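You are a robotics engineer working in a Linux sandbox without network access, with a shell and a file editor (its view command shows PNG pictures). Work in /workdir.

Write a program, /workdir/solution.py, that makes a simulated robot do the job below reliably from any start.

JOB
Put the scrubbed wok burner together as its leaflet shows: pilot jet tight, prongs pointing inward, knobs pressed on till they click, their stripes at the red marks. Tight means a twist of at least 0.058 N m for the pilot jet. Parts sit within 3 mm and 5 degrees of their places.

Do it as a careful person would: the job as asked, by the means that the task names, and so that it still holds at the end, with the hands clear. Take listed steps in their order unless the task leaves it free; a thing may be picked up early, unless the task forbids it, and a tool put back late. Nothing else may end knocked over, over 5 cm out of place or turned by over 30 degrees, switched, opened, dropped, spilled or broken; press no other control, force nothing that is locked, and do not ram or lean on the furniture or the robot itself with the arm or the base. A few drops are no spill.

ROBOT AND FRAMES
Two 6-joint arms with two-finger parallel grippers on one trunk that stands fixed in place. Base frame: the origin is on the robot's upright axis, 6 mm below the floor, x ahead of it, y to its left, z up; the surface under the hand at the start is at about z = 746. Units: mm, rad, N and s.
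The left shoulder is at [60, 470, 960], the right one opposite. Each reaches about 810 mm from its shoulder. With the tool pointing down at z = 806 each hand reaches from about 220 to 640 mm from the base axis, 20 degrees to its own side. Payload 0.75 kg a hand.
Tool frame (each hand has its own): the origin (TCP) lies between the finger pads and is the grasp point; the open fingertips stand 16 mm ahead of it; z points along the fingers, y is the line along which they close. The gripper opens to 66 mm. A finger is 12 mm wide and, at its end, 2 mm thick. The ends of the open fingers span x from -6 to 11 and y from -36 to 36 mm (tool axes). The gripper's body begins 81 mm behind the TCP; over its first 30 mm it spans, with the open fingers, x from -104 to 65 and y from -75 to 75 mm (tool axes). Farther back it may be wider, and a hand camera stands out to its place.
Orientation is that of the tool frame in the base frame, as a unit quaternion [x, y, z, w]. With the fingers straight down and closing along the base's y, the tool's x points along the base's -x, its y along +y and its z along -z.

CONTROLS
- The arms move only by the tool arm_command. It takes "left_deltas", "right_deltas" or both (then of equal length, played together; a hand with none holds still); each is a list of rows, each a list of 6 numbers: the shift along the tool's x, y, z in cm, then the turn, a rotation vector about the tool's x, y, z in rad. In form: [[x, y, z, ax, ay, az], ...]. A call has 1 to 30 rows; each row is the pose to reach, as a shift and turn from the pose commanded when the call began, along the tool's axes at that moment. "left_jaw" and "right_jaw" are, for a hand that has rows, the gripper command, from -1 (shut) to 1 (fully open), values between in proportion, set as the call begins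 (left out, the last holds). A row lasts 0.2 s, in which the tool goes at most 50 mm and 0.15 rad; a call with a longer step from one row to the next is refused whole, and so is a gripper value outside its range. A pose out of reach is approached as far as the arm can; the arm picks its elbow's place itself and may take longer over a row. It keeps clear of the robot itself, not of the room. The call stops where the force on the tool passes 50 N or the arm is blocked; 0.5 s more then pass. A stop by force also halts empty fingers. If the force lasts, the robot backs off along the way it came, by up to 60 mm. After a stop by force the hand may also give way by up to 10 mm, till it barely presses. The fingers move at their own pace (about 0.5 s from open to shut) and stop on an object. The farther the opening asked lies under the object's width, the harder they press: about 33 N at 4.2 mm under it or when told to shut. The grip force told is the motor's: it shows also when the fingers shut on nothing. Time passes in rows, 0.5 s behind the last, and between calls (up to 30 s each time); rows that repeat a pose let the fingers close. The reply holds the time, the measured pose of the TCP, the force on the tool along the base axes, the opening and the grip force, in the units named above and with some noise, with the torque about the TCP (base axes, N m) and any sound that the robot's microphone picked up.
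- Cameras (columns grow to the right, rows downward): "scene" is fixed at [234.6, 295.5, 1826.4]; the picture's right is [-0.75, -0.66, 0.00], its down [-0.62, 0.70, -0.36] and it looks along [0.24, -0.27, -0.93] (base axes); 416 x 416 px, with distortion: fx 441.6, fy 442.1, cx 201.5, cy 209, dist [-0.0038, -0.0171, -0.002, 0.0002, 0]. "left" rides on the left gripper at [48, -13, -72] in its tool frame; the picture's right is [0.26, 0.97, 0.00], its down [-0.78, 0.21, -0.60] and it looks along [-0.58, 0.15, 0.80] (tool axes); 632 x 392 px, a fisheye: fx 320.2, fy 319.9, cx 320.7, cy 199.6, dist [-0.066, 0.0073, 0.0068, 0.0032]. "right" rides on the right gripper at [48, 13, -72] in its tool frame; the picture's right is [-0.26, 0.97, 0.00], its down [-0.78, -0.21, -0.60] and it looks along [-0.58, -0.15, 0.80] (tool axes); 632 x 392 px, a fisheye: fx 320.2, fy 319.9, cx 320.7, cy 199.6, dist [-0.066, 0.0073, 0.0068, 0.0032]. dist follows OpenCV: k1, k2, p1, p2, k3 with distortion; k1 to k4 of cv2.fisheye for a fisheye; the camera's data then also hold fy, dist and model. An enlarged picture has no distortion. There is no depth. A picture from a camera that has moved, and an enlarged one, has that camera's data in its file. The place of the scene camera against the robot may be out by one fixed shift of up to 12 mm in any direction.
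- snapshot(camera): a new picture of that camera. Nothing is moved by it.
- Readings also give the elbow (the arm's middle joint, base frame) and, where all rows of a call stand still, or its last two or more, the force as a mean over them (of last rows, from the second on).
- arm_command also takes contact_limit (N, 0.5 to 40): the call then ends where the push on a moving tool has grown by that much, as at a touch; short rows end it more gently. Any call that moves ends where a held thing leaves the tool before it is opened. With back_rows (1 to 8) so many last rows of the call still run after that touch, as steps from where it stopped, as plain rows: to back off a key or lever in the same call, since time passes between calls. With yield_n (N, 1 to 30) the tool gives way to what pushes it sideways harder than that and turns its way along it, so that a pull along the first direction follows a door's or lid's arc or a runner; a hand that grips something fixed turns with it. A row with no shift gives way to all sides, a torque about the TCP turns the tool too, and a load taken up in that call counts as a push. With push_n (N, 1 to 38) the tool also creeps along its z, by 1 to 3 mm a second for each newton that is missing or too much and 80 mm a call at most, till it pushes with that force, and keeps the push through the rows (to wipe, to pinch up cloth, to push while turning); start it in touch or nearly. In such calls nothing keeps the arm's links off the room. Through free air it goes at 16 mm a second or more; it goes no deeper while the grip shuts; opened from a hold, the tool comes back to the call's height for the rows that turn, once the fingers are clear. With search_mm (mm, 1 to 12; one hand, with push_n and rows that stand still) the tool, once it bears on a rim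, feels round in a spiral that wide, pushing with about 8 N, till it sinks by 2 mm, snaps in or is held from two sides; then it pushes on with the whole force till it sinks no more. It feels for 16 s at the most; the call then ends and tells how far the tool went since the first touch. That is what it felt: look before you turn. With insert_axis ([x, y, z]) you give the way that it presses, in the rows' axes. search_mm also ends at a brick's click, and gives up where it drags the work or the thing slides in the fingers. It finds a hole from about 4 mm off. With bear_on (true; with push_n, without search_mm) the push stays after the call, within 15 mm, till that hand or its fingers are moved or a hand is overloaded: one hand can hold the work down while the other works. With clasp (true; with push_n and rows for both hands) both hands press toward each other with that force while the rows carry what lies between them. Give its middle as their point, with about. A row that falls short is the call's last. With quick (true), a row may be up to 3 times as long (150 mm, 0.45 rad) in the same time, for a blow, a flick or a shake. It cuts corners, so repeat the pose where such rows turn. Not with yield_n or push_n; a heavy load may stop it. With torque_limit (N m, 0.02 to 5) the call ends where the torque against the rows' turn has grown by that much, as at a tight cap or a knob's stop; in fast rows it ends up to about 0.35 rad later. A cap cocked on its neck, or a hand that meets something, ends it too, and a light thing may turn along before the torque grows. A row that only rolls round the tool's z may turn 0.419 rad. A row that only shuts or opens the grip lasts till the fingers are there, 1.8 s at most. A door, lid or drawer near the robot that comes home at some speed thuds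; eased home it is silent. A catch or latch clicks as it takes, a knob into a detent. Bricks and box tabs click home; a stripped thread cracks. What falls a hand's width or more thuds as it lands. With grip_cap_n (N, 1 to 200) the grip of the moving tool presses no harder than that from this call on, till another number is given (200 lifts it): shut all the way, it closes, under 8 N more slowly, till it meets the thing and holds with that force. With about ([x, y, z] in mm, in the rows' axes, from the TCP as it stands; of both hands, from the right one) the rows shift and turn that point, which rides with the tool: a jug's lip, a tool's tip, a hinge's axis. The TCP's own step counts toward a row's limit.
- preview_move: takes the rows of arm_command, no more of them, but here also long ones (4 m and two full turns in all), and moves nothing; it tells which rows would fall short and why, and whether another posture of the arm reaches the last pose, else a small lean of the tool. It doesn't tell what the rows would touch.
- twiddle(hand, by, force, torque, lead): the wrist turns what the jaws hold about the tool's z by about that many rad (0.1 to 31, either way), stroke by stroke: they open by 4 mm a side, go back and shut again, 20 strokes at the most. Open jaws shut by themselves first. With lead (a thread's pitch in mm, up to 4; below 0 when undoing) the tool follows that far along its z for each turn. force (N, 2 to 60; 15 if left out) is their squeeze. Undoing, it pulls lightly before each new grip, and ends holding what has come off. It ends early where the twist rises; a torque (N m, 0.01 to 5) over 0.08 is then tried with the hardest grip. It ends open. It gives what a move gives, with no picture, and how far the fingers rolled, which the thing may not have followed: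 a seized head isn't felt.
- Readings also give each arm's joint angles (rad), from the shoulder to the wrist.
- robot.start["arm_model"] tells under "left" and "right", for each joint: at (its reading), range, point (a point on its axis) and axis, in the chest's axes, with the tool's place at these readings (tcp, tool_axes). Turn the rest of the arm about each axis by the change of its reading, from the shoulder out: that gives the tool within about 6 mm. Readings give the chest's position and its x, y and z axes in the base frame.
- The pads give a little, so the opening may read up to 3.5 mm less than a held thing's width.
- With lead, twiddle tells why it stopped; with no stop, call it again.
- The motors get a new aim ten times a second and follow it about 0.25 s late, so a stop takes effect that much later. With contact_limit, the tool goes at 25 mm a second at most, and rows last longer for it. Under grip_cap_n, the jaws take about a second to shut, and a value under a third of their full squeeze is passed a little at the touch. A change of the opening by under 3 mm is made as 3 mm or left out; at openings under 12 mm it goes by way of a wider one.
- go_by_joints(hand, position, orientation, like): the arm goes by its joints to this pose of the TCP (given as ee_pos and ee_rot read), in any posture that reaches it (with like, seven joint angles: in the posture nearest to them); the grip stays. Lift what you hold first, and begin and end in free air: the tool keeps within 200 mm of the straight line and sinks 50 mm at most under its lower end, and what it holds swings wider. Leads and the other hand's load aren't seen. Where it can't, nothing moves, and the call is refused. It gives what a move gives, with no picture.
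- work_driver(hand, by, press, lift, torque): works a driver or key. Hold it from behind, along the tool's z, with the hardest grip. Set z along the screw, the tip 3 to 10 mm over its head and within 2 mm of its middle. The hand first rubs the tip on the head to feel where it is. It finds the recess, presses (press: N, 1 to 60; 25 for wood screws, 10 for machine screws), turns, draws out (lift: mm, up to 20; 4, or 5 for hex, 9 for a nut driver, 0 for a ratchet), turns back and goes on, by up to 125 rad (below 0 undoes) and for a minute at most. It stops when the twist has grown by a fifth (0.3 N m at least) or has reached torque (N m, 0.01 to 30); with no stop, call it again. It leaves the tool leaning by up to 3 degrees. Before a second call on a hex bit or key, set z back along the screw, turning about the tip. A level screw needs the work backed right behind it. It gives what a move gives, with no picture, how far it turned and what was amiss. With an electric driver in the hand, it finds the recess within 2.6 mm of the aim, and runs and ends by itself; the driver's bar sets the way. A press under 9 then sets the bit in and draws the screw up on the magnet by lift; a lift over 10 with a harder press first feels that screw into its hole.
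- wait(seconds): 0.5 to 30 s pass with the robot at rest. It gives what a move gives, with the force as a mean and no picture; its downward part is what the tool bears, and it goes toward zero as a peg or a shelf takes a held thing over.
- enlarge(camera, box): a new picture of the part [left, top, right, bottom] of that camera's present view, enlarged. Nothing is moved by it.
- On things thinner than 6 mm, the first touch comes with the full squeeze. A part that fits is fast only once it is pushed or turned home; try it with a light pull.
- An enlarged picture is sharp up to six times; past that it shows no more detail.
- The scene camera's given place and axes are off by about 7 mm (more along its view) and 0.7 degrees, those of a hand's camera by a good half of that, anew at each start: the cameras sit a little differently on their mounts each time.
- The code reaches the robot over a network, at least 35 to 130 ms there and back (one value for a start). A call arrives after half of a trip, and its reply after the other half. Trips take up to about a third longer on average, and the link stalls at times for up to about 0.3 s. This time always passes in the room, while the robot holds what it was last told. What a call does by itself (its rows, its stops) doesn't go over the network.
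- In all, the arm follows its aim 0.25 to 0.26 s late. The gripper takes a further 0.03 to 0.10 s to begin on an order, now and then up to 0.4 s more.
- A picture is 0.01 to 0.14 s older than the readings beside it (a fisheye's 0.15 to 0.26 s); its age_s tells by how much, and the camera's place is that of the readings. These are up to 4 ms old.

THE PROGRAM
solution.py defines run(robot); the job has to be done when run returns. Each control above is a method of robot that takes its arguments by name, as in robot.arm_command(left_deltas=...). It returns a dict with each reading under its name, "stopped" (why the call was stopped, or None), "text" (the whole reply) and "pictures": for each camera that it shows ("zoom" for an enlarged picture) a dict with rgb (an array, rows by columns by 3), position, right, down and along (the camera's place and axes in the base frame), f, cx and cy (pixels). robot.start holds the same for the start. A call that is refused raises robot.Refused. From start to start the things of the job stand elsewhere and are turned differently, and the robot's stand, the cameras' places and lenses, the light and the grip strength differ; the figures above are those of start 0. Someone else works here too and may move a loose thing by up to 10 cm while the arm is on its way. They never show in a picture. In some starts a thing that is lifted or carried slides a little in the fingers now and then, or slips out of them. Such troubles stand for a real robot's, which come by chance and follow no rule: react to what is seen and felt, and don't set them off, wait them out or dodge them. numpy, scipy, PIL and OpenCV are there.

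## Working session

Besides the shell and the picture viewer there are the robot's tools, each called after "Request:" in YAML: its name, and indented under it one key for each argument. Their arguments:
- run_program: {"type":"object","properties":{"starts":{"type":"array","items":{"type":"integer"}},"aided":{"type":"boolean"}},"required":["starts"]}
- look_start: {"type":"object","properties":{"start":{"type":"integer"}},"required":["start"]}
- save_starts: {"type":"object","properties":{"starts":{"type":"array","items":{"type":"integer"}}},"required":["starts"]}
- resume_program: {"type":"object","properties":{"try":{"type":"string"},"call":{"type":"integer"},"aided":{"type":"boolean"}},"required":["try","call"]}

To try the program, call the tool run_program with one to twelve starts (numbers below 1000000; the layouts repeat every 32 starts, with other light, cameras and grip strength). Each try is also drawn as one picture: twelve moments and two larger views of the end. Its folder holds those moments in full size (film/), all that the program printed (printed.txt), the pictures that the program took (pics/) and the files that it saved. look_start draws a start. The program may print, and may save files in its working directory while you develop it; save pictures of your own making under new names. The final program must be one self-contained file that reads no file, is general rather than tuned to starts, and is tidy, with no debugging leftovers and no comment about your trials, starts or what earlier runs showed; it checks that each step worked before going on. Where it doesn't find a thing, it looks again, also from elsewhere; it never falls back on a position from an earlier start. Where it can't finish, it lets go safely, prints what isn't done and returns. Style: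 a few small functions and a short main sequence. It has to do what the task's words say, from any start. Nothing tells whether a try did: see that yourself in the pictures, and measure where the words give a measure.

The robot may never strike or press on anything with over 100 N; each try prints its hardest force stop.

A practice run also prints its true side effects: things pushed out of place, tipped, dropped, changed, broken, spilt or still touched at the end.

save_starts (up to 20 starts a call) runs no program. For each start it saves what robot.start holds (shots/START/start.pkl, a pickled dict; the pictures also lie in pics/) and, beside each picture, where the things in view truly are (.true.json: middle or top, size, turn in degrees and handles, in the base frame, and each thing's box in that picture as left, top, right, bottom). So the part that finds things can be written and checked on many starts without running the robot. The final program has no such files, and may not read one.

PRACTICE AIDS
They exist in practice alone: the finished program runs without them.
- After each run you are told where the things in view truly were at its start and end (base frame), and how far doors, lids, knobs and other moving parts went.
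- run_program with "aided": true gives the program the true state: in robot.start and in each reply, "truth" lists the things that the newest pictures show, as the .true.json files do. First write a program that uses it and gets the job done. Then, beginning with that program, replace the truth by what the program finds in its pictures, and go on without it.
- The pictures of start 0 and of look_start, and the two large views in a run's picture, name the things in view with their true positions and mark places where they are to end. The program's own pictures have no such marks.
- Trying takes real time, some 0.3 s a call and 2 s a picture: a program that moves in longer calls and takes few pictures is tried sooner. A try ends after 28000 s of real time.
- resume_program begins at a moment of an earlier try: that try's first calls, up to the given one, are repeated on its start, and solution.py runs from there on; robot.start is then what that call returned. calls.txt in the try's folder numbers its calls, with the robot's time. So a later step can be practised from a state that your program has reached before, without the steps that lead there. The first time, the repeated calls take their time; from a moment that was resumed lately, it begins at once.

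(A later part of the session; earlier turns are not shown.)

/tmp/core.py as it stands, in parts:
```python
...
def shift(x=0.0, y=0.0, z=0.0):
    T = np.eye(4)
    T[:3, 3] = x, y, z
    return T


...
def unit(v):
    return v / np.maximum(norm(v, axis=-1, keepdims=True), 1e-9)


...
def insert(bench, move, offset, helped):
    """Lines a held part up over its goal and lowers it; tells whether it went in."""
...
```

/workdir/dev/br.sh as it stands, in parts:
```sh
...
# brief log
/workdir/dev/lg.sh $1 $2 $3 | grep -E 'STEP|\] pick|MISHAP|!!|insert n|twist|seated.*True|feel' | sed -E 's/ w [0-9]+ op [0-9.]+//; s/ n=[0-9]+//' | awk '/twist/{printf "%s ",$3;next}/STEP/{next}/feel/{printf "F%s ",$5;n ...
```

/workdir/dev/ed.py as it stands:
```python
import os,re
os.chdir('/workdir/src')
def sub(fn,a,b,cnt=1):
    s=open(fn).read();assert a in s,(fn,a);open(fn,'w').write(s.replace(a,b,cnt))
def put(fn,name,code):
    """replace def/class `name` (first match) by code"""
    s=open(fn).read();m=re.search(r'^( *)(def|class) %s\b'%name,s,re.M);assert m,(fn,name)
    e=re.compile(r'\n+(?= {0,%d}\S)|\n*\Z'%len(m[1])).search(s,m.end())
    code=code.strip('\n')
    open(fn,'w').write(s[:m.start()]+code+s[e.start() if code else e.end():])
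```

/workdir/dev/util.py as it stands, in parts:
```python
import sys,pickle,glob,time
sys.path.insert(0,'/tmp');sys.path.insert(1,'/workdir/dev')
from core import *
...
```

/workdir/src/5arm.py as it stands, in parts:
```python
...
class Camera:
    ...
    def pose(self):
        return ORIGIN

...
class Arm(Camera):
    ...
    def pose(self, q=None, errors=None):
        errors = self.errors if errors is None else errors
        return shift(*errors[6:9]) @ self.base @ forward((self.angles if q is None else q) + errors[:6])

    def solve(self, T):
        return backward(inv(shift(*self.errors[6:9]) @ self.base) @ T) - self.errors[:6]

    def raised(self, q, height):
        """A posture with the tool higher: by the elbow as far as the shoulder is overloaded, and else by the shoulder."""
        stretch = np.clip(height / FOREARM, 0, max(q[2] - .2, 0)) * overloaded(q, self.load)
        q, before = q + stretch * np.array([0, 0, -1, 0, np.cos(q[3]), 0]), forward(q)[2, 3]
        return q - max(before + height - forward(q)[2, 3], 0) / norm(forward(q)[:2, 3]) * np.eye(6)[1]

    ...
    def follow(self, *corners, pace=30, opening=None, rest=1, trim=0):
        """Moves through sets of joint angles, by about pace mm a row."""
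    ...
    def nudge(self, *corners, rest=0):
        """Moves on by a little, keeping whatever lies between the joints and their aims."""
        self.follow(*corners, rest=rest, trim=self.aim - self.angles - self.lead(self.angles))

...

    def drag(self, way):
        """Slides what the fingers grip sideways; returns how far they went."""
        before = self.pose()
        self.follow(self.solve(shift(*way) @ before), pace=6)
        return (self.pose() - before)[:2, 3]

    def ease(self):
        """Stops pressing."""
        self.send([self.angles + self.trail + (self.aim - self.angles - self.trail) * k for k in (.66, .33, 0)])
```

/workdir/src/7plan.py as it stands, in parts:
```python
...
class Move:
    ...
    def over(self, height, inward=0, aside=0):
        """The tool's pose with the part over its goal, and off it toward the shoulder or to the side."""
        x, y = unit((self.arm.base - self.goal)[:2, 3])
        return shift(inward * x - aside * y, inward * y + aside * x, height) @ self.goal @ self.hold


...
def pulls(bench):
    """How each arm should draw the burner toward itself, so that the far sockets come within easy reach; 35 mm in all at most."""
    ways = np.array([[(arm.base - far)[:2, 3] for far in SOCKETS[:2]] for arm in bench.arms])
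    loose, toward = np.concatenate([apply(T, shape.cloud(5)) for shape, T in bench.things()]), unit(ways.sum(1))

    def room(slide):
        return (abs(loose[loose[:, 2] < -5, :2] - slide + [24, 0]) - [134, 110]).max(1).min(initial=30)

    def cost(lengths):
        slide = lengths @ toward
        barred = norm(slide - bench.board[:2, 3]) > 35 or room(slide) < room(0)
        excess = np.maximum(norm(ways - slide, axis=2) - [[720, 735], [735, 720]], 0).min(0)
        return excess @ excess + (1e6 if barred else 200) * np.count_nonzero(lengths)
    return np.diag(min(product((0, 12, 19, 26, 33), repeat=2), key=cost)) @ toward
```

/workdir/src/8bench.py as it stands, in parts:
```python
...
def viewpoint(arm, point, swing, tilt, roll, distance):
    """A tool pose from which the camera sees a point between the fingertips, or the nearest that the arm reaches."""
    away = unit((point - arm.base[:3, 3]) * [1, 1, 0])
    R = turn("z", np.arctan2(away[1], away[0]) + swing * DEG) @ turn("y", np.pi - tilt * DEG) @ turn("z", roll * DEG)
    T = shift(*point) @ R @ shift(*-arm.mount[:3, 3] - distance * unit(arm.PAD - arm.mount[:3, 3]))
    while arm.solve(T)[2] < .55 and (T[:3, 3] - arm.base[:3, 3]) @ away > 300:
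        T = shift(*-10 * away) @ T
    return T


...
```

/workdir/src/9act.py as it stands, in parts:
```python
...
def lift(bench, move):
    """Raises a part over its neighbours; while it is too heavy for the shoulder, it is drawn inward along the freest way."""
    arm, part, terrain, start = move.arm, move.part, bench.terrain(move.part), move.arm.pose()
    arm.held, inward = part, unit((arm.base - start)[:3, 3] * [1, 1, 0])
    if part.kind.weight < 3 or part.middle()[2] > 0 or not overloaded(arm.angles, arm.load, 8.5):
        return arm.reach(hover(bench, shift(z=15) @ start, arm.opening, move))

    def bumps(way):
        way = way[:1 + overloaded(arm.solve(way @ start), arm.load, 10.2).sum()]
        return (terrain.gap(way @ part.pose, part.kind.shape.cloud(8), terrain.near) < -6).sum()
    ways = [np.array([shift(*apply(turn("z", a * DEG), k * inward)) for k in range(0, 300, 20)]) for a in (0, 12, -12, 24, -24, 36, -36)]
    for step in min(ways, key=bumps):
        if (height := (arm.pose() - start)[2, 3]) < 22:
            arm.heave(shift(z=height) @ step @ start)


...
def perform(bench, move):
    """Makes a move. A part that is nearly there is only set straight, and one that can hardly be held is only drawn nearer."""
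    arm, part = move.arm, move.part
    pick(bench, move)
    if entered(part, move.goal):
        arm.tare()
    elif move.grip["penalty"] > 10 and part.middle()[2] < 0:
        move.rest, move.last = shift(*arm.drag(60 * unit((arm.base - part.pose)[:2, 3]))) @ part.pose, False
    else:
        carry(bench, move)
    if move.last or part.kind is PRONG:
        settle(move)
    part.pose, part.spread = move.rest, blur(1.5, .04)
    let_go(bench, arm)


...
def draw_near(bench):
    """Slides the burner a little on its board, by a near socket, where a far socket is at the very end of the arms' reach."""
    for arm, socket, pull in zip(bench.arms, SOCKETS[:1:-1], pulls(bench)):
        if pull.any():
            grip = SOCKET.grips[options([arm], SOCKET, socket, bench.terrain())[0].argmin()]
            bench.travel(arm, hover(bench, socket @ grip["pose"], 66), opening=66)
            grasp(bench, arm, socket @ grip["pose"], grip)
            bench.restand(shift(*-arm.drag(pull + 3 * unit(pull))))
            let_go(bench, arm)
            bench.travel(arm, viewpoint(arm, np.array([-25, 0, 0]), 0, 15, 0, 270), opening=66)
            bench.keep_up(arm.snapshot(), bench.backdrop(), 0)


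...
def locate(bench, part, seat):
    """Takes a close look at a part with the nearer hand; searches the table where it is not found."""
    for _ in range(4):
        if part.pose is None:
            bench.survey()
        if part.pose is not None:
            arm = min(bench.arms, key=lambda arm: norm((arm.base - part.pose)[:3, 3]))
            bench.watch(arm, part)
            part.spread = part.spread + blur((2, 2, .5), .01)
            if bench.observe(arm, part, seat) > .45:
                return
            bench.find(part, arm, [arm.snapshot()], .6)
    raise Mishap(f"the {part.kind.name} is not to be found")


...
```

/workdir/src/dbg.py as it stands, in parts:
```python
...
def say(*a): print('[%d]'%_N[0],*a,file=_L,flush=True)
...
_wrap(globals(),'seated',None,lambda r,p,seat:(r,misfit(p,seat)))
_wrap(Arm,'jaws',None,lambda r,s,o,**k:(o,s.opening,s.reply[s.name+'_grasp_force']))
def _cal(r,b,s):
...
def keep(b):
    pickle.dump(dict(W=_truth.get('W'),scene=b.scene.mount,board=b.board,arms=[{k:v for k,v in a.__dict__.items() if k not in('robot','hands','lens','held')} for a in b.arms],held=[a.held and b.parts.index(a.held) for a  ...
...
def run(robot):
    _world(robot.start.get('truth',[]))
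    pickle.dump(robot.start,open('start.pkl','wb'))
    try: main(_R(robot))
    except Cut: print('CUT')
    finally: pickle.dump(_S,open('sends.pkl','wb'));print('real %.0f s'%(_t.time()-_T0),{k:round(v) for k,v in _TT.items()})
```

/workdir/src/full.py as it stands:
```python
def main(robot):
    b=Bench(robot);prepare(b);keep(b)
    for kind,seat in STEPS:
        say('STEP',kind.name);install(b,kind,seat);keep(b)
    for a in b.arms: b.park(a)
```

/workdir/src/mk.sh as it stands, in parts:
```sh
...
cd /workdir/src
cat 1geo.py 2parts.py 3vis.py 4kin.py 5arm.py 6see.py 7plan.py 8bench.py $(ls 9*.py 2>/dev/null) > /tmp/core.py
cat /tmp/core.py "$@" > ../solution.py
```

Request:
run_program:
  starts: [0,1,2,3,8,12,13,21,26,27]
  aided: true

```text
start 0: the program crashed; ended at 197 s after 132 calls; force stops 0; side effects: burner pilot is still touched; picture: runs/034_start0/film.png
truly, at the start (base frame, mm): inner burner middle [555.0, -95.0, 778.0], turned -130.0 degrees; flame crown middle [686.0, -102.0, 769.0], turned 67.0 degrees; burner ring middle [756.0, -280.0, 774.0], turned 89.0 degrees; flame ring middle [587.0, -191.0, 766.0], turned -84.0 degrees; wind guard middle [638.0, 335.0, 781.0], turned -84.0 degrees; wok prong middle [440.0, 399.0, 799.0], turned -84.0 degrees; wok prong middle [446.0, 348.0, 799.0], turned -84.0 degrees; wok prong middle [451.0, 296.0, 799.0], turned -84.0 degrees; wok prong middle [457.0, 244.0, 799.0], turned -84.0 degrees; pilot jet middle [398.0, -81.0, 753.0], turned -167.0 degrees; gas knob middle [414.0, -138.0, 761.0], turned -106.0 degrees; gas knob middle [469.0, -302.0, 773.0], turned 139.0 degrees; wok burner body middle [586.0, 78.0, 789.0], turned -84.0 degrees; burner board middle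 [593.0, 79.0, 759.0], turned -84.0 degrees
truly, at the end (base frame, mm): inner burner middle [555.0, -95.0, 778.0], turned -130.0 degrees; flame crown middle [685.0, -102.0, 769.0], turned 67.0 degrees; burner ring middle [755.0, -280.0, 774.0], turned 89.0 degrees; flame ring middle [586.0, -191.0, 766.0], turned -84.0 degrees; wind guard middle [637.0, 336.0, 781.0], turned -84.0 degrees; wok prong middle [440.0, 400.0, 799.0], turned -84.0 degrees; wok prong middle [445.0, 348.0, 799.0], turned -84.0 degrees; wok prong middle [451.0, 296.0, 799.0], turned -84.0 degrees; wok prong middle [457.0, 244.0, 799.0], turned -84.0 degrees; pilot jet middle [521.0, 86.0, 829.0], turned -111.0 degrees; gas knob middle [414.0, -138.0, 761.0], turned -106.0 degrees; gas knob middle [469.0, -301.0, 773.0], turned 139.0 degrees; wok burner body middle [567.0, 92.0, 789.0], turned -83.0 degrees; burner board middle [593.0, 79.0, 759.0], turned -84.0 degrees; wok burner leaflet middle [865.0, 117.0, 878.0], turned -84.0 degrees
real 310 s {'go_by_joints': 2, 'arm_command': 132, 'enlarge': 35, 'snapshot': 21}
Traceback (most recent call last):
  File "solution.py", line 1505, in run
    try: main(_R(robot))
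         ~~~~^^^^^^^^^^^
  File "solution.py", line 1511, in main
    say('STEP',kind.name);install(b,kind,seat);keep(b)
                          ~~~~~~~^^^^^^^^^^^^^
  File "solution.py", line 1380, in install
    tighten(bench, part, seat)
    ~~~~~~~^^^^^^^^^^^^^^^^^^^
  File "solution.py", line 1293, in tighten
    arm.jaws(0, 200 if stalls else 10)
    ~~~~~~~~^^^^^^^^^^^^^^^^^^^^^^^^^^
  File "solution.py", line 1457, in g
    if after: say(' ',name,'n=%d'%(_N[0]-n),*after(r,*a,**k))
                                             ~~~~~^^^^^^^^^^
TypeError: <lambda>() takes 3 positional arguments but 4 were given

start 1: the program crashed; ended at 209 s after 138 calls; force stops 0; side effects: burner pilot is still touched; picture: runs/034_start1/film.png
truly, at the start (base frame, mm): inner burner middle [506.0, -155.0, 777.0], turned -92.0 degrees; flame crown middle [651.0, -164.0, 769.0], turned 26.0 degrees; burner ring middle [656.0, -299.0, 774.0], turned 84.0 degrees; flame ring middle [512.0, -280.0, 765.0], turned -92.0 degrees; wind guard middle [586.0, 264.0, 780.0], turned 170.0 degrees; wok prong middle [448.0, 347.0, 798.0], turned -92.0 degrees; wok prong middle [446.0, 295.0, 798.0], turned -92.0 degrees; wok prong middle [445.0, 243.0, 798.0], turned -92.0 degrees; wok prong middle [443.0, 191.0, 798.0], turned -92.0 degrees; pilot jet middle [396.0, -173.0, 765.0], turned 48.0 degrees; gas knob middle [405.0, -238.0, 772.0], turned -106.0 degrees; gas knob middle [342.0, -279.0, 760.0], turned 120.0 degrees; wok burner body middle [548.0, 9.0, 789.0], turned -92.0 degrees; burner board middle [555.0, 9.0, 758.0], turned -92.0 degrees
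truly, at the end (base frame, mm): inner burner middle [506.0, -155.0, 777.0], turned -92.0 degrees; flame crown middle [651.0, -164.0, 769.0], turned 26.0 degrees; burner ring middle [656.0, -299.0, 774.0], turned 84.0 degrees; flame ring middle [512.0, -280.0, 765.0], turned -92.0 degrees; wind guard middle [586.0, 264.0, 780.0], turned 170.0 degrees; wok prong middle [448.0, 347.0, 798.0], turned -92.0 degrees; wok prong middle [446.0, 295.0, 798.0], turned -92.0 degrees; wok prong middle [445.0, 243.0, 798.0], turned -92.0 degrees; wok prong middle [443.0, 191.0, 798.0], turned -92.0 degrees; pilot jet middle [501.0, 10.0, 828.0], turned 153.0 degrees; gas knob middle [405.0, -238.0, 772.0], turned -106.0 degrees; gas knob middle [342.0, -279.0, 760.0], turned 120.0 degrees; wok burner body middle [548.0, 9.0, 789.0], turned -92.0 degrees; burner board middle [555.0, 9.0, 758.0], turned -92.0 degrees; wok burner leaflet middle [829.0, 1.0, 878.0], turned -92.0 degrees
real 305 s {'go_by_joints': 2, 'arm_command': 144, 'enlarge': 29, 'snapshot': 24}
Traceback (most recent call last):
  File "solution.py", line 1505, in run
    try: main(_R(robot))
         ~~~~^^^^^^^^^^^
  File "solution.py", line 1511, in main
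    say('STEP',kind.name);install(b,kind,seat);keep(b)
                          ~~~~~~~^^^^^^^^^^^^^
  File "solution.py", line 1380, in install
    tighten(bench, part, seat)
    ~~~~~~~^^^^^^^^^^^^^^^^^^^
  File "solution.py", line 1293, in tighten
    arm.jaws(0, 200 if stalls else 10)
    ~~~~~~~~^^^^^^^^^^^^^^^^^^^^^^^^^^
  File "solution.py", line 1457, in g
    if after: say(' ',name,'n=%d'%(_N[0]-n),*after(r,*a,**k))
                                             ~~~~~^^^^^^^^^^
TypeError: <lambda>() takes 3 positional arguments but 4 were given

start 2: the program crashed; ended at 240 s after 151 calls; force stops 0; side effects: burner pilot is still touched; picture: runs/034_start2/film.png
truly, at the start (base frame, mm): inner burner middle [483.0, -188.0, 778.0], turned 49.0 degrees; flame crown middle [682.0, -189.0, 769.0], turned 8.0 degrees; burner ring middle [657.0, -375.0, 774.0], turned 164.0 degrees; flame ring middle [514.0, -317.0, 766.0], turned 84.0 degrees; wind guard middle [648.0, 225.0, 781.0], turned -94.0 degrees; wok prong middle [464.0, 322.0, 799.0], turned -94.0 degrees; wok prong middle [461.0, 270.0, 799.0], turned -94.0 degrees; wok prong middle [458.0, 218.0, 799.0], turned -94.0 degrees; wok prong middle [455.0, 166.0, 799.0], turned -94.0 degrees; pilot jet middle [419.0, -140.0, 765.0], turned 95.0 degrees; gas knob middle [321.0, -194.0, 761.0], turned 111.0 degrees; gas knob middle [361.0, -382.0, 768.0], turned -39.0 degrees; wok burner body middle [553.0, -19.0, 789.0], turned -94.0 degrees; burner board middle [560.0, -20.0, 759.0], turned -94.0 degrees
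truly, at the end (base frame, mm): inner burner middle [483.0, -188.0, 778.0], turned 49.0 degrees; flame crown middle [682.0, -189.0, 769.0], turned 8.0 degrees; burner ring middle [657.0, -375.0, 774.0], turned 164.0 degrees; flame ring middle [513.0, -317.0, 766.0], turned 84.0 degrees; wind guard middle [648.0, 225.0, 781.0], turned -94.0 degrees; wok prong middle [464.0, 322.0, 799.0], turned -94.0 degrees; wok prong middle [461.0, 270.0, 799.0], turned -94.0 degrees; wok prong middle [458.0, 218.0, 799.0], turned -94.0 degrees; wok prong middle [455.0, 166.0, 799.0], turned -94.0 degrees; pilot jet middle [501.0, -11.0, 829.0], turned -143.0 degrees; gas knob middle [321.0, -194.0, 761.0], turned 111.0 degrees; gas knob middle [361.0, -382.0, 768.0], turned -39.0 degrees; wok burner body middle [548.0, -14.0, 789.0], turned -93.0 degrees; burner board middle [560.0, -20.0, 759.0], turned -94.0 degrees; wok burner leaflet middle [834.0, -37.0, 879.0], turned -94.0 degrees; staff t-shirt middle [543.0, 515.0, 789.0], its own corners (two of the hem, then the upper outer ends) [[449.0, 512.0, 750.0], [555.0, 533.0, 747.0], [455.0, 391.0, 758.0], [478.0, 579.0, 747.0]], the middle of its top edge [652.0, 475.0, 751.0], 12% lying open
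real 331 s {'go_by_joints': 2, 'arm_command': 181, 'enlarge': 23, 'snapshot': 21}
Traceback (most recent call last):
  File "solution.py", line 1505, in run
    try: main(_R(robot))
         ~~~~^^^^^^^^^^^
  File "solution.py", line 1511, in main
    say('STEP',kind.name);install(b,kind,seat);keep(b)
                          ~~~~~~~^^^^^^^^^^^^^
  File "solution.py", line 1380, in install
    tighten(bench, part, seat)
    ~~~~~~~^^^^^^^^^^^^^^^^^^^
  File "solution.py", line 1293, in tighten
    arm.jaws(0, 200 if stalls else 10)
    ~~~~~~~~^^^^^^^^^^^^^^^^^^^^^^^^^^
  File "solution.py", line 1457, in g
    if after: say(' ',name,'n=%d'%(_N[0]-n),*after(r,*a,**k))
                                             ~~~~~^^^^^^^^^^
TypeError: <lambda>() takes 3 positional arguments but 4 were given

start 3: the program crashed; ended at 223 s after 133 calls; force stops 0; side effects: burner pilot is still touched; picture: runs/034_start3/film.png
truly, at the start (base frame, mm): inner burner middle [458.0, -170.0, 773.0], turned -100.0 degrees; flame crown middle [606.0, -209.0, 765.0], turned -38.0 degrees; burner ring middle [688.0, -350.0, 770.0], turned 179.0 degrees; flame ring middle [566.0, -312.0, 761.0], turned -95.0 degrees; wind guard middle [648.0, 219.0, 776.0], turned -96.0 degrees; wok prong middle [468.0, 322.0, 794.0], turned -96.0 degrees; wok prong middle [463.0, 270.0, 794.0], turned -96.0 degrees; wok prong middle [458.0, 219.0, 794.0], turned -96.0 degrees; wok prong middle [452.0, 167.0, 794.0], turned -96.0 degrees; pilot jet middle [354.0, -174.0, 748.0], turned 169.0 degrees; gas knob middle [312.0, -195.0, 756.0], turned -95.0 degrees; gas knob middle [310.0, -274.0, 755.0], turned 154.0 degrees; wok burner body middle [544.0, -22.0, 785.0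], turned -96.0 degrees; burner board middle [552.0, -23.0, 754.0], turned -96.0 degrees
truly, at the end (base frame, mm): inner burner middle [458.0, -170.0, 773.0], turned -100.0 degrees; flame crown middle [606.0, -209.0, 765.0], turned -38.0 degrees; burner ring middle [689.0, -350.0, 770.0], turned 179.0 degrees; flame ring middle [566.0, -312.0, 761.0], turned -95.0 degrees; wind guard middle [648.0, 219.0, 776.0], turned -96.0 degrees; wok prong middle [468.0, 322.0, 794.0], turned -96.0 degrees; wok prong middle [463.0, 270.0, 794.0], turned -96.0 degrees; wok prong middle [458.0, 219.0, 794.0], turned -96.0 degrees; wok prong middle [453.0, 167.0, 794.0], turned -96.0 degrees; pilot jet middle [498.0, -18.0, 824.0], turned 135.0 degrees; gas knob middle [312.0, -195.0, 756.0], turned -95.0 degrees; gas knob middle [310.0, -274.0, 755.0], turned 154.0 degrees; wok burner body middle [544.0, -22.0, 785.0], turned -96.0 degrees; burner board middle [552.0, -23.0, 754.0], turned -96.0 degrees; wok burner leaflet middle [824.0, -50.0, 874.0], turned -96.0 degrees; staff t-shirt middle [553.0, 512.0, 785.0], its own corners (two of the hem, then the upper outer ends) [[458.0, 513.0, 746.0], [566.0, 530.0, 743.0], [460.0, 391.0, 753.0], [490.0, 579.0, 742.0]], the middle of its top edge [660.0, 469.0, 746.0], 12% lying open
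real 332 s {'go_by_joints': 2, 'arm_command': 150, 'enlarge': 31, 'snapshot': 23}
Traceback (most recent call last):
  File "solution.py", line 1505, in run
    try: main(_R(robot))
         ~~~~^^^^^^^^^^^
  File "solution.py", line 1511, in main
    say('STEP',kind.name);install(b,kind,seat);keep(b)
                          ~~~~~~~^^^^^^^^^^^^^
  File "solution.py", line 1380, in install
    tighten(bench, part, seat)
    ~~~~~~~^^^^^^^^^^^^^^^^^^^
  File "solution.py", line 1293, in tighten
    arm.jaws(0, 200 if stalls else 10)
    ~~~~~~~~^^^^^^^^^^^^^^^^^^^^^^^^^^
  File "solution.py", line 1457, in g
    if after: say(' ',name,'n=%d'%(_N[0]-n),*after(r,*a,**k))
                                             ~~~~~^^^^^^^^^^
TypeError: <lambda>() takes 3 positional arguments but 4 were given

start 8: the program crashed; ended at 170 s after 107 calls; force stops 0; side effects: burner pilot is still touched; picture: runs/034_start8/film.png
truly, at the start (base frame, mm): inner burner middle [520.0, -137.0, 763.0], turned 120.0 degrees; flame crown middle [696.0, -161.0, 755.0], turned 90.0 degrees; burner ring middle [745.0, -261.0, 760.0], turned -8.0 degrees; flame ring middle [593.0, -264.0, 751.0], turned -87.0 degrees; wind guard middle [661.0, 291.0, 766.0], turned 92.0 degrees; wok prong middle [480.0, 356.0, 784.0], turned -87.0 degrees; wok prong middle [482.0, 304.0, 784.0], turned -87.0 degrees; wok prong middle [485.0, 252.0, 784.0], turned -87.0 degrees; wok prong middle [487.0, 200.0, 784.0], turned -87.0 degrees; pilot jet middle [422.0, -57.0, 739.0], turned -133.0 degrees; gas knob middle [415.0, -247.0, 746.0], turned 22.0 degrees; gas knob middle [463.0, -306.0, 758.0], turned -74.0 degrees; wok burner body middle [606.0, 27.0, 775.0],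 turned -87.0 degrees; burner board middle [613.0, 27.0, 744.0], turned -87.0 degrees
truly, at the end (base frame, mm): inner burner middle [520.0, -137.0, 763.0], turned 120.0 degrees; flame crown middle [696.0, -161.0, 755.0], turned 90.0 degrees; burner ring middle [745.0, -261.0, 760.0], turned -8.0 degrees; flame ring middle [593.0, -264.0, 751.0], turned -87.0 degrees; wind guard middle [661.0, 291.0, 766.0], turned 92.0 degrees; wok prong middle [480.0, 356.0, 784.0], turned -87.0 degrees; wok prong middle [482.0, 304.0, 784.0], turned -87.0 degrees; wok prong middle [485.0, 252.0, 784.0], turned -87.0 degrees; wok prong middle [487.0, 200.0, 784.0], turned -87.0 degrees; pilot jet middle [560.0, 25.0, 814.0], turned -163.0 degrees; gas knob middle [415.0, -247.0, 746.0], turned 22.0 degrees; gas knob middle [463.0, -306.0, 758.0], turned -74.0 degrees; wok burner body middle [606.0, 27.0, 775.0], turned -87.0 degrees; burner board middle [613.0, 27.0, 744.0], turned -87.0 degrees; wok burner leaflet middle [887.0, 41.0, 864.0], turned -87.0 degrees
real 234 s {'go_by_joints': 2, 'arm_command': 110, 'enlarge': 23, 'snapshot': 19}
Traceback (most recent call last):
  File "solution.py", line 1505, in run
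    try: main(_R(robot))
         ~~~~^^^^^^^^^^^
  File "solution.py", line 1511, in main
    say('STEP',kind.name);install(b,kind,seat);keep(b)
                          ~~~~~~~^^^^^^^^^^^^^
  File "solution.py", line 1380, in install
    tighten(bench, part, seat)
    ~~~~~~~^^^^^^^^^^^^^^^^^^^
  File "solution.py", line 1293, in tighten
    arm.jaws(0, 200 if stalls else 10)
    ~~~~~~~~^^^^^^^^^^^^^^^^^^^^^^^^^^
  File "solution.py", line 1457, in g
    if after: say(' ',name,'n=%d'%(_N[0]-n),*after(r,*a,**k))
                                             ~~~~~^^^^^^^^^^
TypeError: <lambda>() takes 3 positional arguments but 4 were given

start 12: the program crashed; ended at 193 s after 131 calls; force stops 0; side effects: burner pilot is still touched; picture: runs/034_start12/film.png
truly, at the start (base frame, mm): inner burner middle [490.0, -103.0, 774.0], turned -93.0 degrees; flame crown middle [568.0, -124.0, 765.0], turned 97.0 degrees; burner ring middle [646.0, -270.0, 770.0], turned -139.0 degrees; flame ring middle [494.0, -228.0, 762.0], turned -93.0 degrees; wind guard middle [626.0, 306.0, 777.0], turned -93.0 degrees; wok prong middle [440.0, 400.0, 795.0], turned -93.0 degrees; wok prong middle [438.0, 348.0, 795.0], turned -93.0 degrees; wok prong middle [435.0, 296.0, 795.0], turned -93.0 degrees; wok prong middle [433.0, 244.0, 795.0], turned -93.0 degrees; pilot jet middle [330.0, -36.0, 749.0], turned -3.0 degrees; gas knob middle [397.0, -169.0, 769.0], turned -93.0 degrees; gas knob middle [388.0, -290.0, 769.0], turned -132.0 degrees; wok burner body middle [535.0, 60.0, 785.0], turned -93.0 degrees; burner board middle [542.0, 60.0, 755.0], turned -93.0 degrees
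truly, at the end (base frame, mm): inner burner middle [489.0, -102.0, 774.0], turned -92.0 degrees; flame crown middle [567.0, -122.0, 765.0], turned 97.0 degrees; burner ring middle [644.0, -269.0, 770.0], turned -139.0 degrees; flame ring middle [493.0, -227.0, 762.0], turned -93.0 degrees; wind guard middle [624.0, 308.0, 777.0], turned -93.0 degrees; wok prong middle [437.0, 402.0, 795.0], turned -92.0 degrees; wok prong middle [435.0, 350.0, 795.0], turned -92.0 degrees; wok prong middle [433.0, 298.0, 795.0], turned -92.0 degrees; wok prong middle [430.0, 246.0, 795.0], turned -92.0 degrees; pilot jet middle [474.0, 73.0, 825.0], turned 93.0 degrees; gas knob middle [395.0, -167.0, 769.0], turned -92.0 degrees; gas knob middle [387.0, -288.0, 769.0], turned -132.0 degrees; wok burner body middle [520.0, 73.0, 785.0], turned -91.0 degrees; burner board middle [540.0, 62.0, 755.0], turned -92.0 degrees; wok burner leaflet middle [816.0, 47.0, 875.0], turned -93.0 degrees
real 268 s {'go_by_joints': 2, 'arm_command': 141, 'enlarge': 27, 'snapshot': 16}
Traceback (most recent call last):
  File "solution.py", line 1505, in run
    try: main(_R(robot))
         ~~~~^^^^^^^^^^^
  File "solution.py", line 1511, in main
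    say('STEP',kind.name);install(b,kind,seat);keep(b)
                          ~~~~~~~^^^^^^^^^^^^^
  File "solution.py", line 1380, in install
    tighten(bench, part, seat)
    ~~~~~~~^^^^^^^^^^^^^^^^^^^
  File "solution.py", line 1293, in tighten
    arm.jaws(0, 200 if stalls else 10)
    ~~~~~~~~^^^^^^^^^^^^^^^^^^^^^^^^^^
  File "solution.py", line 1457, in g
    if after: say(' ',name,'n=%d'%(_N[0]-n),*after(r,*a,**k))
                                             ~~~~~^^^^^^^^^^
TypeError: <lambda>() takes 3 positional arguments but 4 were given

start 13: the program crashed; ended at 198 s after 122 calls; force stops 0; side effects: burner pilot is still touched; picture: runs/034_start13/film.png
truly, at the start (base frame, mm): inner burner middle [563.0, -151.0, 776.0], turned 80.0 degrees; flame crown middle [685.0, -154.0, 768.0], turned 46.0 degrees; burner ring middle [743.0, -306.0, 773.0], turned 99.0 degrees; flame ring middle [581.0, -264.0, 764.0], turned -87.0 degrees; wind guard middle [632.0, 301.0, 779.0], turned 106.0 degrees; wok prong middle [467.0, 356.0, 797.0], turned -87.0 degrees; wok prong middle [470.0, 304.0, 797.0], turned -87.0 degrees; wok prong middle [472.0, 252.0, 797.0], turned -87.0 degrees; wok prong middle [475.0, 200.0, 797.0], turned -87.0 degrees; pilot jet middle [406.0, -171.0, 751.0], turned 7.0 degrees; gas knob middle [478.0, -214.0, 771.0], turned -87.0 degrees; gas knob middle [413.0, -292.0, 763.0], turned 97.0 degrees; wok burner body middle [594.0, 27.0, 788.0], turned -87.0 degrees; burner board middle [601.0, 27.0, 757.0], turned -87.0 degrees
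truly, at the end (base frame, mm): inner burner middle [563.0, -151.0, 776.0], turned 80.0 degrees; flame crown middle [685.0, -154.0, 768.0], turned 46.0 degrees; burner ring middle [743.0, -306.0, 773.0], turned 99.0 degrees; flame ring middle [581.0, -264.0, 764.0], turned -87.0 degrees; wind guard middle [632.0, 301.0, 779.0], turned 106.0 degrees; wok prong middle [467.0, 356.0, 797.0], turned -87.0 degrees; wok prong middle [470.0, 304.0, 797.0], turned -87.0 degrees; wok prong middle [472.0, 252.0, 797.0], turned -87.0 degrees; wok prong middle [475.0, 200.0, 797.0], turned -87.0 degrees; pilot jet middle [529.0, 9.0, 827.0], turned 25.0 degrees; gas knob middle [478.0, -214.0, 771.0], turned -87.0 degrees; gas knob middle [413.0, -292.0, 763.0], turned 97.0 degrees; wok burner body middle [576.0, 11.0, 788.0], turned -87.0 degrees; burner board middle [601.0, 27.0, 757.0], turned -87.0 degrees; wok burner leaflet middle [875.0, 41.0, 877.0], turned -87.0 degrees
real 290 s {'go_by_joints': 2, 'arm_command': 130, 'enlarge': 30, 'snapshot': 18}
Traceback (most recent call last):
  File "solution.py", line 1505, in run
    try: main(_R(robot))
         ~~~~^^^^^^^^^^^
  File "solution.py", line 1511, in main
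    say('STEP',kind.name);install(b,kind,seat);keep(b)
                          ~~~~~~~^^^^^^^^^^^^^
  File "solution.py", line 1380, in install
    tighten(bench, part, seat)
    ~~~~~~~^^^^^^^^^^^^^^^^^^^
  File "solution.py", line 1293, in tighten
    arm.jaws(0, 200 if stalls else 10)
    ~~~~~~~~^^^^^^^^^^^^^^^^^^^^^^^^^^
  File "solution.py", line 1457, in g
    if after: say(' ',name,'n=%d'%(_N[0]-n),*after(r,*a,**k))
                                             ~~~~~^^^^^^^^^^
TypeError: <lambda>() takes 3 positional arguments but 4 were given

start 21: the program crashed; ended at 156 s after 103 calls; force stops 0; side effects: burner pilot is still touched; picture: runs/034_start21/film.png
truly, at the start (base frame, mm): inner burner middle [504.0, -183.0, 773.0], turned -90.0 degrees; flame crown middle [653.0, -188.0, 765.0], turned -17.0 degrees; burner ring middle [658.0, -379.0, 770.0], turned 0.0 degrees; flame ring middle [534.0, -285.0, 761.0], turned 1.0 degrees; wind guard middle [595.0, 235.0, 776.0], turned 0.0 degrees; wok prong middle [432.0, 317.0, 794.0], turned -90.0 degrees; wok prong middle [432.0, 265.0, 794.0], turned -90.0 degrees; wok prong middle [432.0, 213.0, 794.0], turned -90.0 degrees; wok prong middle [432.0, 161.0, 794.0], turned -90.0 degrees; pilot jet middle [400.0, -186.0, 761.0], turned -52.0 degrees; gas knob middle [340.0, -250.0, 756.0], turned -65.0 degrees; gas knob middle [344.0, -330.0, 756.0], turned -82.0 degrees; wok burner body middle [542.0, -18.0, 785.0], turned -90.0 degrees; burner board middle [549.0, -18.0, 754.0], turned -90.0 degrees
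truly, at the end (base frame, mm): inner burner middle [504.0, -183.0, 773.0], turned -90.0 degrees; flame crown middle [653.0, -188.0, 765.0], turned -17.0 degrees; burner ring middle [658.0, -379.0, 770.0], turned 0.0 degrees; flame ring middle [534.0, -285.0, 761.0], turned 1.0 degrees; wind guard middle [595.0, 235.0, 776.0], turned 0.0 degrees; wok prong middle [433.0, 317.0, 794.0], turned -90.0 degrees; wok prong middle [432.0, 265.0, 794.0], turned -90.0 degrees; wok prong middle [432.0, 213.0, 794.0], turned -90.0 degrees; wok prong middle [432.0, 161.0, 794.0], turned -90.0 degrees; pilot jet middle [495.0, -18.0, 824.0], turned 167.0 degrees; gas knob middle [340.0, -250.0, 756.0], turned -65.0 degrees; gas knob middle [344.0, -330.0, 756.0], turned -82.0 degrees; wok burner body middle [542.0, -18.0, 785.0], turned -90.0 degrees; burner board middle [549.0, -18.0, 754.0], turned -90.0 degrees; wok burner leaflet middle [823.0, -19.0, 874.0], turned -90.0 degrees; staff t-shirt middle [499.0, 515.0, 785.0], its own corners (two of the hem, then the upper outer ends) [[405.0, 506.0, 746.0], [510.0, 534.0, 743.0], [419.0, 385.0, 753.0], [430.0, 575.0, 742.0]], the middle of its top edge [610.0, 482.0, 746.0], 12% lying open
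real 228 s {'go_by_joints': 2, 'arm_command': 98, 'enlarge': 28, 'snapshot': 18}
Traceback (most recent call last):
  File "solution.py", line 1505, in run
    try: main(_R(robot))
         ~~~~^^^^^^^^^^^
  File "solution.py", line 1511, in main
    say('STEP',kind.name);install(b,kind,seat);keep(b)
                          ~~~~~~~^^^^^^^^^^^^^
  File "solution.py", line 1380, in install
    tighten(bench, part, seat)
    ~~~~~~~^^^^^^^^^^^^^^^^^^^
  File "solution.py", line 1293, in tighten
    arm.jaws(0, 200 if stalls else 10)
    ~~~~~~~~^^^^^^^^^^^^^^^^^^^^^^^^^^
  File "solution.py", line 1457, in g
    if after: say(' ',name,'n=%d'%(_N[0]-n),*after(r,*a,**k))
                                             ~~~~~^^^^^^^^^^
TypeError: <lambda>() takes 3 positional arguments but 4 were given

start 26: the program crashed; ended at 165 s after 106 calls; force stops 0; side effects: burner pilot is still touched; picture: runs/034_start26/film.png
truly, at the start (base frame, mm): inner burner middle [518.0, -103.0, 776.0], turned -88.0 degrees; flame crown middle [693.0, -111.0, 768.0], turned 0.0 degrees; burner ring middle [688.0, -213.0, 773.0], turned -5.0 degrees; flame ring middle [542.0, -194.0, 764.0], turned -180.0 degrees; wind guard middle [619.0, 316.0, 779.0], turned -88.0 degrees; wok prong middle [426.0, 394.0, 797.0], turned -88.0 degrees; wok prong middle [428.0, 342.0, 797.0], turned -88.0 degrees; wok prong middle [430.0, 290.0, 797.0], turned -88.0 degrees; wok prong middle [432.0, 238.0, 797.0], turned -88.0 degrees; pilot jet middle [406.0, -85.0, 764.0], turned -74.0 degrees; gas knob middle [353.0, -205.0, 759.0], turned 27.0 degrees; gas knob middle [511.0, -290.0, 771.0], turned -118.0 degrees; wok burner body middle [549.0, 63.0, 788.0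], turned -88.0 degrees; burner board middle [557.0, 64.0, 757.0], turned -88.0 degrees
truly, at the end (base frame, mm): inner burner middle [518.0, -103.0, 776.0], turned -88.0 degrees; flame crown middle [693.0, -111.0, 768.0], turned 0.0 degrees; burner ring middle [688.0, -213.0, 773.0], turned -5.0 degrees; flame ring middle [542.0, -194.0, 764.0], turned -180.0 degrees; wind guard middle [619.0, 316.0, 779.0], turned -88.0 degrees; wok prong middle [426.0, 394.0, 797.0], turned -88.0 degrees; wok prong middle [428.0, 342.0, 797.0], turned -88.0 degrees; wok prong middle [430.0, 290.0, 797.0], turned -88.0 degrees; wok prong middle [432.0, 238.0, 797.0], turned -88.0 degrees; pilot jet middle [503.0, 62.0, 827.0], turned -168.0 degrees; gas knob middle [353.0, -205.0, 759.0], turned 27.0 degrees; gas knob middle [511.0, -290.0, 771.0], turned -118.0 degrees; wok burner body middle [549.0, 63.0, 788.0], turned -88.0 degrees; burner board middle [557.0, 64.0, 757.0], turned -88.0 degrees; wok burner leaflet middle [830.0, 75.0, 877.0], turned -88.0 degrees
real 231 s {'go_by_joints': 2, 'arm_command': 112, 'enlarge': 25, 'snapshot': 21}
Traceback (most recent call last):
  File "solution.py", line 1505, in run
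    try: main(_R(robot))
         ~~~~^^^^^^^^^^^
  File "solution.py", line 1511, in main
    say('STEP',kind.name);install(b,kind,seat);keep(b)
                          ~~~~~~~^^^^^^^^^^^^^
  File "solution.py", line 1380, in install
    tighten(bench, part, seat)
    ~~~~~~~^^^^^^^^^^^^^^^^^^^
  File "solution.py", line 1293, in tighten
    arm.jaws(0, 200 if stalls else 10)
    ~~~~~~~~^^^^^^^^^^^^^^^^^^^^^^^^^^
  File "solution.py", line 1457, in g
    if after: say(' ',name,'n=%d'%(_N[0]-n),*after(r,*a,**k))
                                             ~~~~~^^^^^^^^^^
TypeError: <lambda>() takes 3 positional arguments but 4 were given

start 27: the program crashed; ended at 284 s after 202 calls; force stops 0; side effects: burner pilot is still touched; picture: runs/034_start27/film.png
truly, at the start (base frame, mm): inner burner middle [583.0, -271.0, 764.0], turned -93.0 degrees; flame crown middle [724.0, -293.0, 756.0], turned 63.0 degrees; burner ring middle [772.0, -422.0, 761.0], turned 86.0 degrees; flame ring middle [597.0, -364.0, 752.0], turned -4.0 degrees; wind guard middle [682.0, 146.0, 767.0], turned 74.0 degrees; wok prong middle [538.0, 233.0, 785.0], turned -93.0 degrees; wok prong middle [535.0, 181.0, 785.0], turned -93.0 degrees; wok prong middle [532.0, 129.0, 785.0], turned -93.0 degrees; wok prong middle [530.0, 77.0, 785.0], turned -93.0 degrees; pilot jet middle [443.0, -301.0, 740.0], turned -68.0 degrees; gas knob middle [489.0, -377.0, 759.0], turned 69.0 degrees; gas knob middle [416.0, -392.0, 747.0], turned -101.0 degrees; wok burner body middle [630.0, -108.0, 776.0], turned -93.0 degrees; burner board middle [637.0, -108.0, 745.0], turned -93.0 degrees
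truly, at the end (base frame, mm): inner burner middle [582.0, -271.0, 764.0], turned -93.0 degrees; flame crown middle [723.0, -294.0, 756.0], turned 63.0 degrees; burner ring middle [771.0, -423.0, 761.0], turned 86.0 degrees; flame ring middle [596.0, -364.0, 752.0], turned -4.0 degrees; wind guard middle [681.0, 145.0, 767.0], turned 74.0 degrees; wok prong middle [537.0, 232.0, 785.0], turned -93.0 degrees; wok prong middle [534.0, 180.0, 785.0], turned -93.0 degrees; wok prong middle [531.0, 128.0, 785.0], turned -93.0 degrees; wok prong middle [528.0, 76.0, 785.0], turned -93.0 degrees; pilot jet middle [555.0, -104.0, 815.0], turned 168.0 degrees; gas knob middle [416.0, -392.0, 747.0], turned -101.0 degrees; wok burner body middle [601.0, -108.0, 776.0], turned -96.0 degrees; burner board middle [636.0, -109.0, 745.0], turned -93.0 degrees; wok burner leaflet middle [910.0, -123.0, 865.0], turned -93.0 degrees; folded staff t-shirt middle [462.0, 693.0, 762.0], turned -92.0 degrees; folded staff t-shirt middle [456.0, 687.0, 742.0], turned -94.0 degrees
real 344 s {'go_by_joints': 2, 'arm_command': 205, 'enlarge': 29, 'snapshot': 23}
Traceback (most recent call last):
  File "solution.py", line 1505, in run
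    try: main(_R(robot))
         ~~~~^^^^^^^^^^^
  File "solution.py", line 1511, in main
    say('STEP',kind.name);install(b,kind,seat);keep(b)
                          ~~~~~~~^^^^^^^^^^^^^
  File "solution.py", line 1380, in install
    tighten(bench, part, seat)
    ~~~~~~~^^^^^^^^^^^^^^^^^^^
  File "solution.py", line 1293, in tighten
    arm.jaws(0, 200 if stalls else 10)
    ~~~~~~~~^^^^^^^^^^^^^^^^^^^^^^^^^^
  File "solution.py", line 1457, in g
    if after: say(' ',name,'n=%d'%(_N[0]-n),*after(r,*a,**k))
                                             ~~~~~^^^^^^^^^^
TypeError: <lambda>() takes 3 positional arguments but 4 were given
```

```bash
cd /workdir && python - <<'E'
import sys;sys.path.insert(0,'/workdir/dev')
from ed import *
sub('dbg.py','lambda r,s,o,**k:(o,','lambda r,s,o,*a,**k:(o,')
sub('dbg.py',"    except Cut: print('CUT')\n","    except Cut: print('CUT')\n    except Exception as e: say('CRASH',traceback.format_exc());print('CRASH',repr(e)[:80]);keep(_B[0])\n")
sub('dbg.py',"print('real %.0f s'%(_t.time()-_T0),{k:round(v) for k,v in _TT.items()})","print('real %.0f s'%(_t.time()-_T0))")
E
for s in 0 1 2 3 8 12 13 21 26 27; do echo "== $s $(grep -E 'drag|SLID|MISHAP|insert n' runs/034_start$s/log.txt | sed -E 's/ +/ /g; s/ n=[0-9]+//; s/-?0\. //g' | tr '\n' ' ' | cut -c1-700)"; done
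```

```text
== 0 [71] drag [-28.5 22.1] [-20.9 17.2] [19.2, -14.5, -7.7] [77] SLID 0.79 [ 2.9 -1.1 1. ] [114] insert True [0.5 2.4 0.8 ] 
== 1 [119] insert True [0.5 1.6 0.2 ] 
== 2 [65] drag [-23.3 17.3] [-16.9 14.2] [15.9, -13.8, -5.1] [71] SLID 0.78 [10.8 -8.7 0.7] [133] insert True [0.9 1.8 0.8 ] [137] SLID 0.82 [ 1.5 0.2 ] 
== 3 [117] insert True [1.5 2.1 0.6 ] [121] SLID 0.77 [-1.2 -1.1 0.1] 
== 8 [88] insert True [1.6 2.5 0.7 ] 
== 12 [69] drag [-24.3 15.9] [-18.3 10.7] [16.8, -13.8, -7.3] [75] SLID 0.76 [ 2.8 1. 1.8] [110] insert True [ -0.1 2.5 ] 
== 13 [65] drag [-23.5 -17. ] [-2-15.] [15.8, 13.0, -4.8] [93] SLID 0.67 [-1.6 1.3 ] [104] insert True [1.2 1.8 0.7 ] [120] SLID 0.67 [ 0.9 -1.6 -0.4] 
== 21 [87] insert True [0.6 2.5 0.9 ] [101] SLID 0.60 [-0.8 -1. 0.5] 
== 26 [85] SLID 0.75 [-0.8 1.1 0.4] [85] insert True [0.6 3. 1. ] [104] SLID 0.79 [ 0.1 -1.6 -0.4] 
== 27 [66] drag [-17. 13.9] [-13.9 12.4] [21.5, -19.2, -8.7] [72] SLID 0.71 [ 1.7 -1.1 0.7] [84] drag [-18.6 -11.7] [-11.7 -6.6] [22.8, 14.6, -9.2] [92] SLID 0.82 [ 3.3 -0.7 -1.6] [98] MISHAP the pilot jet is no longer there [115] drag [-12.4 -8.4] [-5.6 -3.2] [22.6, 14.2, -7.7] [121] SLID 0.78 [ 1.5 0.2 -0.6] [150] SLID 0.77 [ 0.5 1.8 ] [160] insert True [0.8 2.4 0.3 ] [178] drag [-12.3 -8.6] [-6.1 -3.3] [22.7, 14.4, -8.4] [184] SLID 0.78 [ 1.8 -1.8 -1. ] 
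```

```bash
cd /workdir && grep -n '\.base' src/[1-9]*.py | cut -c1-170; python - <<'E'
import sys;sys.path.insert(0,'/workdir/dev')
from ed import *
sub('5arm.py','    def raised(','''    def inward(self, T):
        """The level way from a pose to the shoulder."""
        return (self.base - T)[:2, 3] + self.errors[6:8]

    def raised(''')
put('5arm.py','drag','''
    def drag(self, way):
        """Slides what the fingers grip sideways; returns how far they went."""
        before = self.pose()
        self.follow(self.solve(shift(*way) @ before), pace=6)
        self.nudge(self.solve(shift(*way) @ before))
        return (self.pose() - before)[:2, 3]
''')
sub('7plan.py','unit((self.arm.base - self.goal)[:2, 3])','unit(self.arm.inward(self.goal))')
sub('7plan.py','(arm.base - far)[:2, 3]','arm.inward(far)')
sub('8bench.py','away = unit((point - arm.base[:3, 3]) * [1, 1, 0])','away = -unit(arm.inward(shift(*point)))')
sub('8bench.py','(T[:3, 3] - arm.base[:3, 3]) @ away > 300','arm.inward(T) @ away < -300')
sub('9act.py','unit((arm.base - start)[:3, 3] * [1, 1, 0])','np.r_[unit(arm.inward(start)), 0]')
sub('9act.py','unit((arm.base - part.pose)[:2, 3])','unit(arm.inward(part.pose))')
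sub('9act.py','norm((arm.base - part.pose)[:3, 3])','norm(arm.inward(part.pose))')
sub('9act.py','pull + 3 * unit(pull)','pull')
E
src/mk.sh dbg.py full.py
```

```text
src/5arm.py:45:        self.shoulder = self.base = shift(60, 470 * self.side, 960)
src/5arm.py:65:        return shift(*errors[6:9]) @ self.base @ forward((self.angles if q is None else q) + errors[:6])
src/5arm.py:68:        return backward(inv(shift(*self.errors[6:9]) @ self.base) @ T) - self.errors[:6]
src/5arm.py:81:        forearm = self.base @ turn("z", q[0]) @ turn("y", q[1]) @ shift(z=UPPER_ARM) @ turn("y", q[2])
src/7plan.py:101:        x, y = unit((self.arm.base - self.goal)[:2, 3])
src/7plan.py:147:    ways = np.array([[(arm.base - far)[:2, 3] for far in SOCKETS[:2]] for arm in bench.arms])
src/8bench.py:14:    away = unit((point - arm.base[:3, 3]) * [1, 1, 0])
src/8bench.py:17:    while arm.solve(T)[2] < .55 and (T[:3, 3] - arm.base[:3, 3]) @ away > 300:
src/8bench.py:127:            arm.base = self.stand @ arm.shoulder
src/9act.py:34:    arm.held, inward = part, unit((arm.base - start)[:3, 3] * [1, 1, 0])
src/9act.py:135:        move.rest, move.last = shift(*arm.drag(60 * unit((arm.base - part.pose)[:2, 3]))) @ part.pose, False
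src/9act.py:198:            arm = min(bench.arms, key=lambda arm: norm((arm.base - part.pose)[:3, 3]))
```

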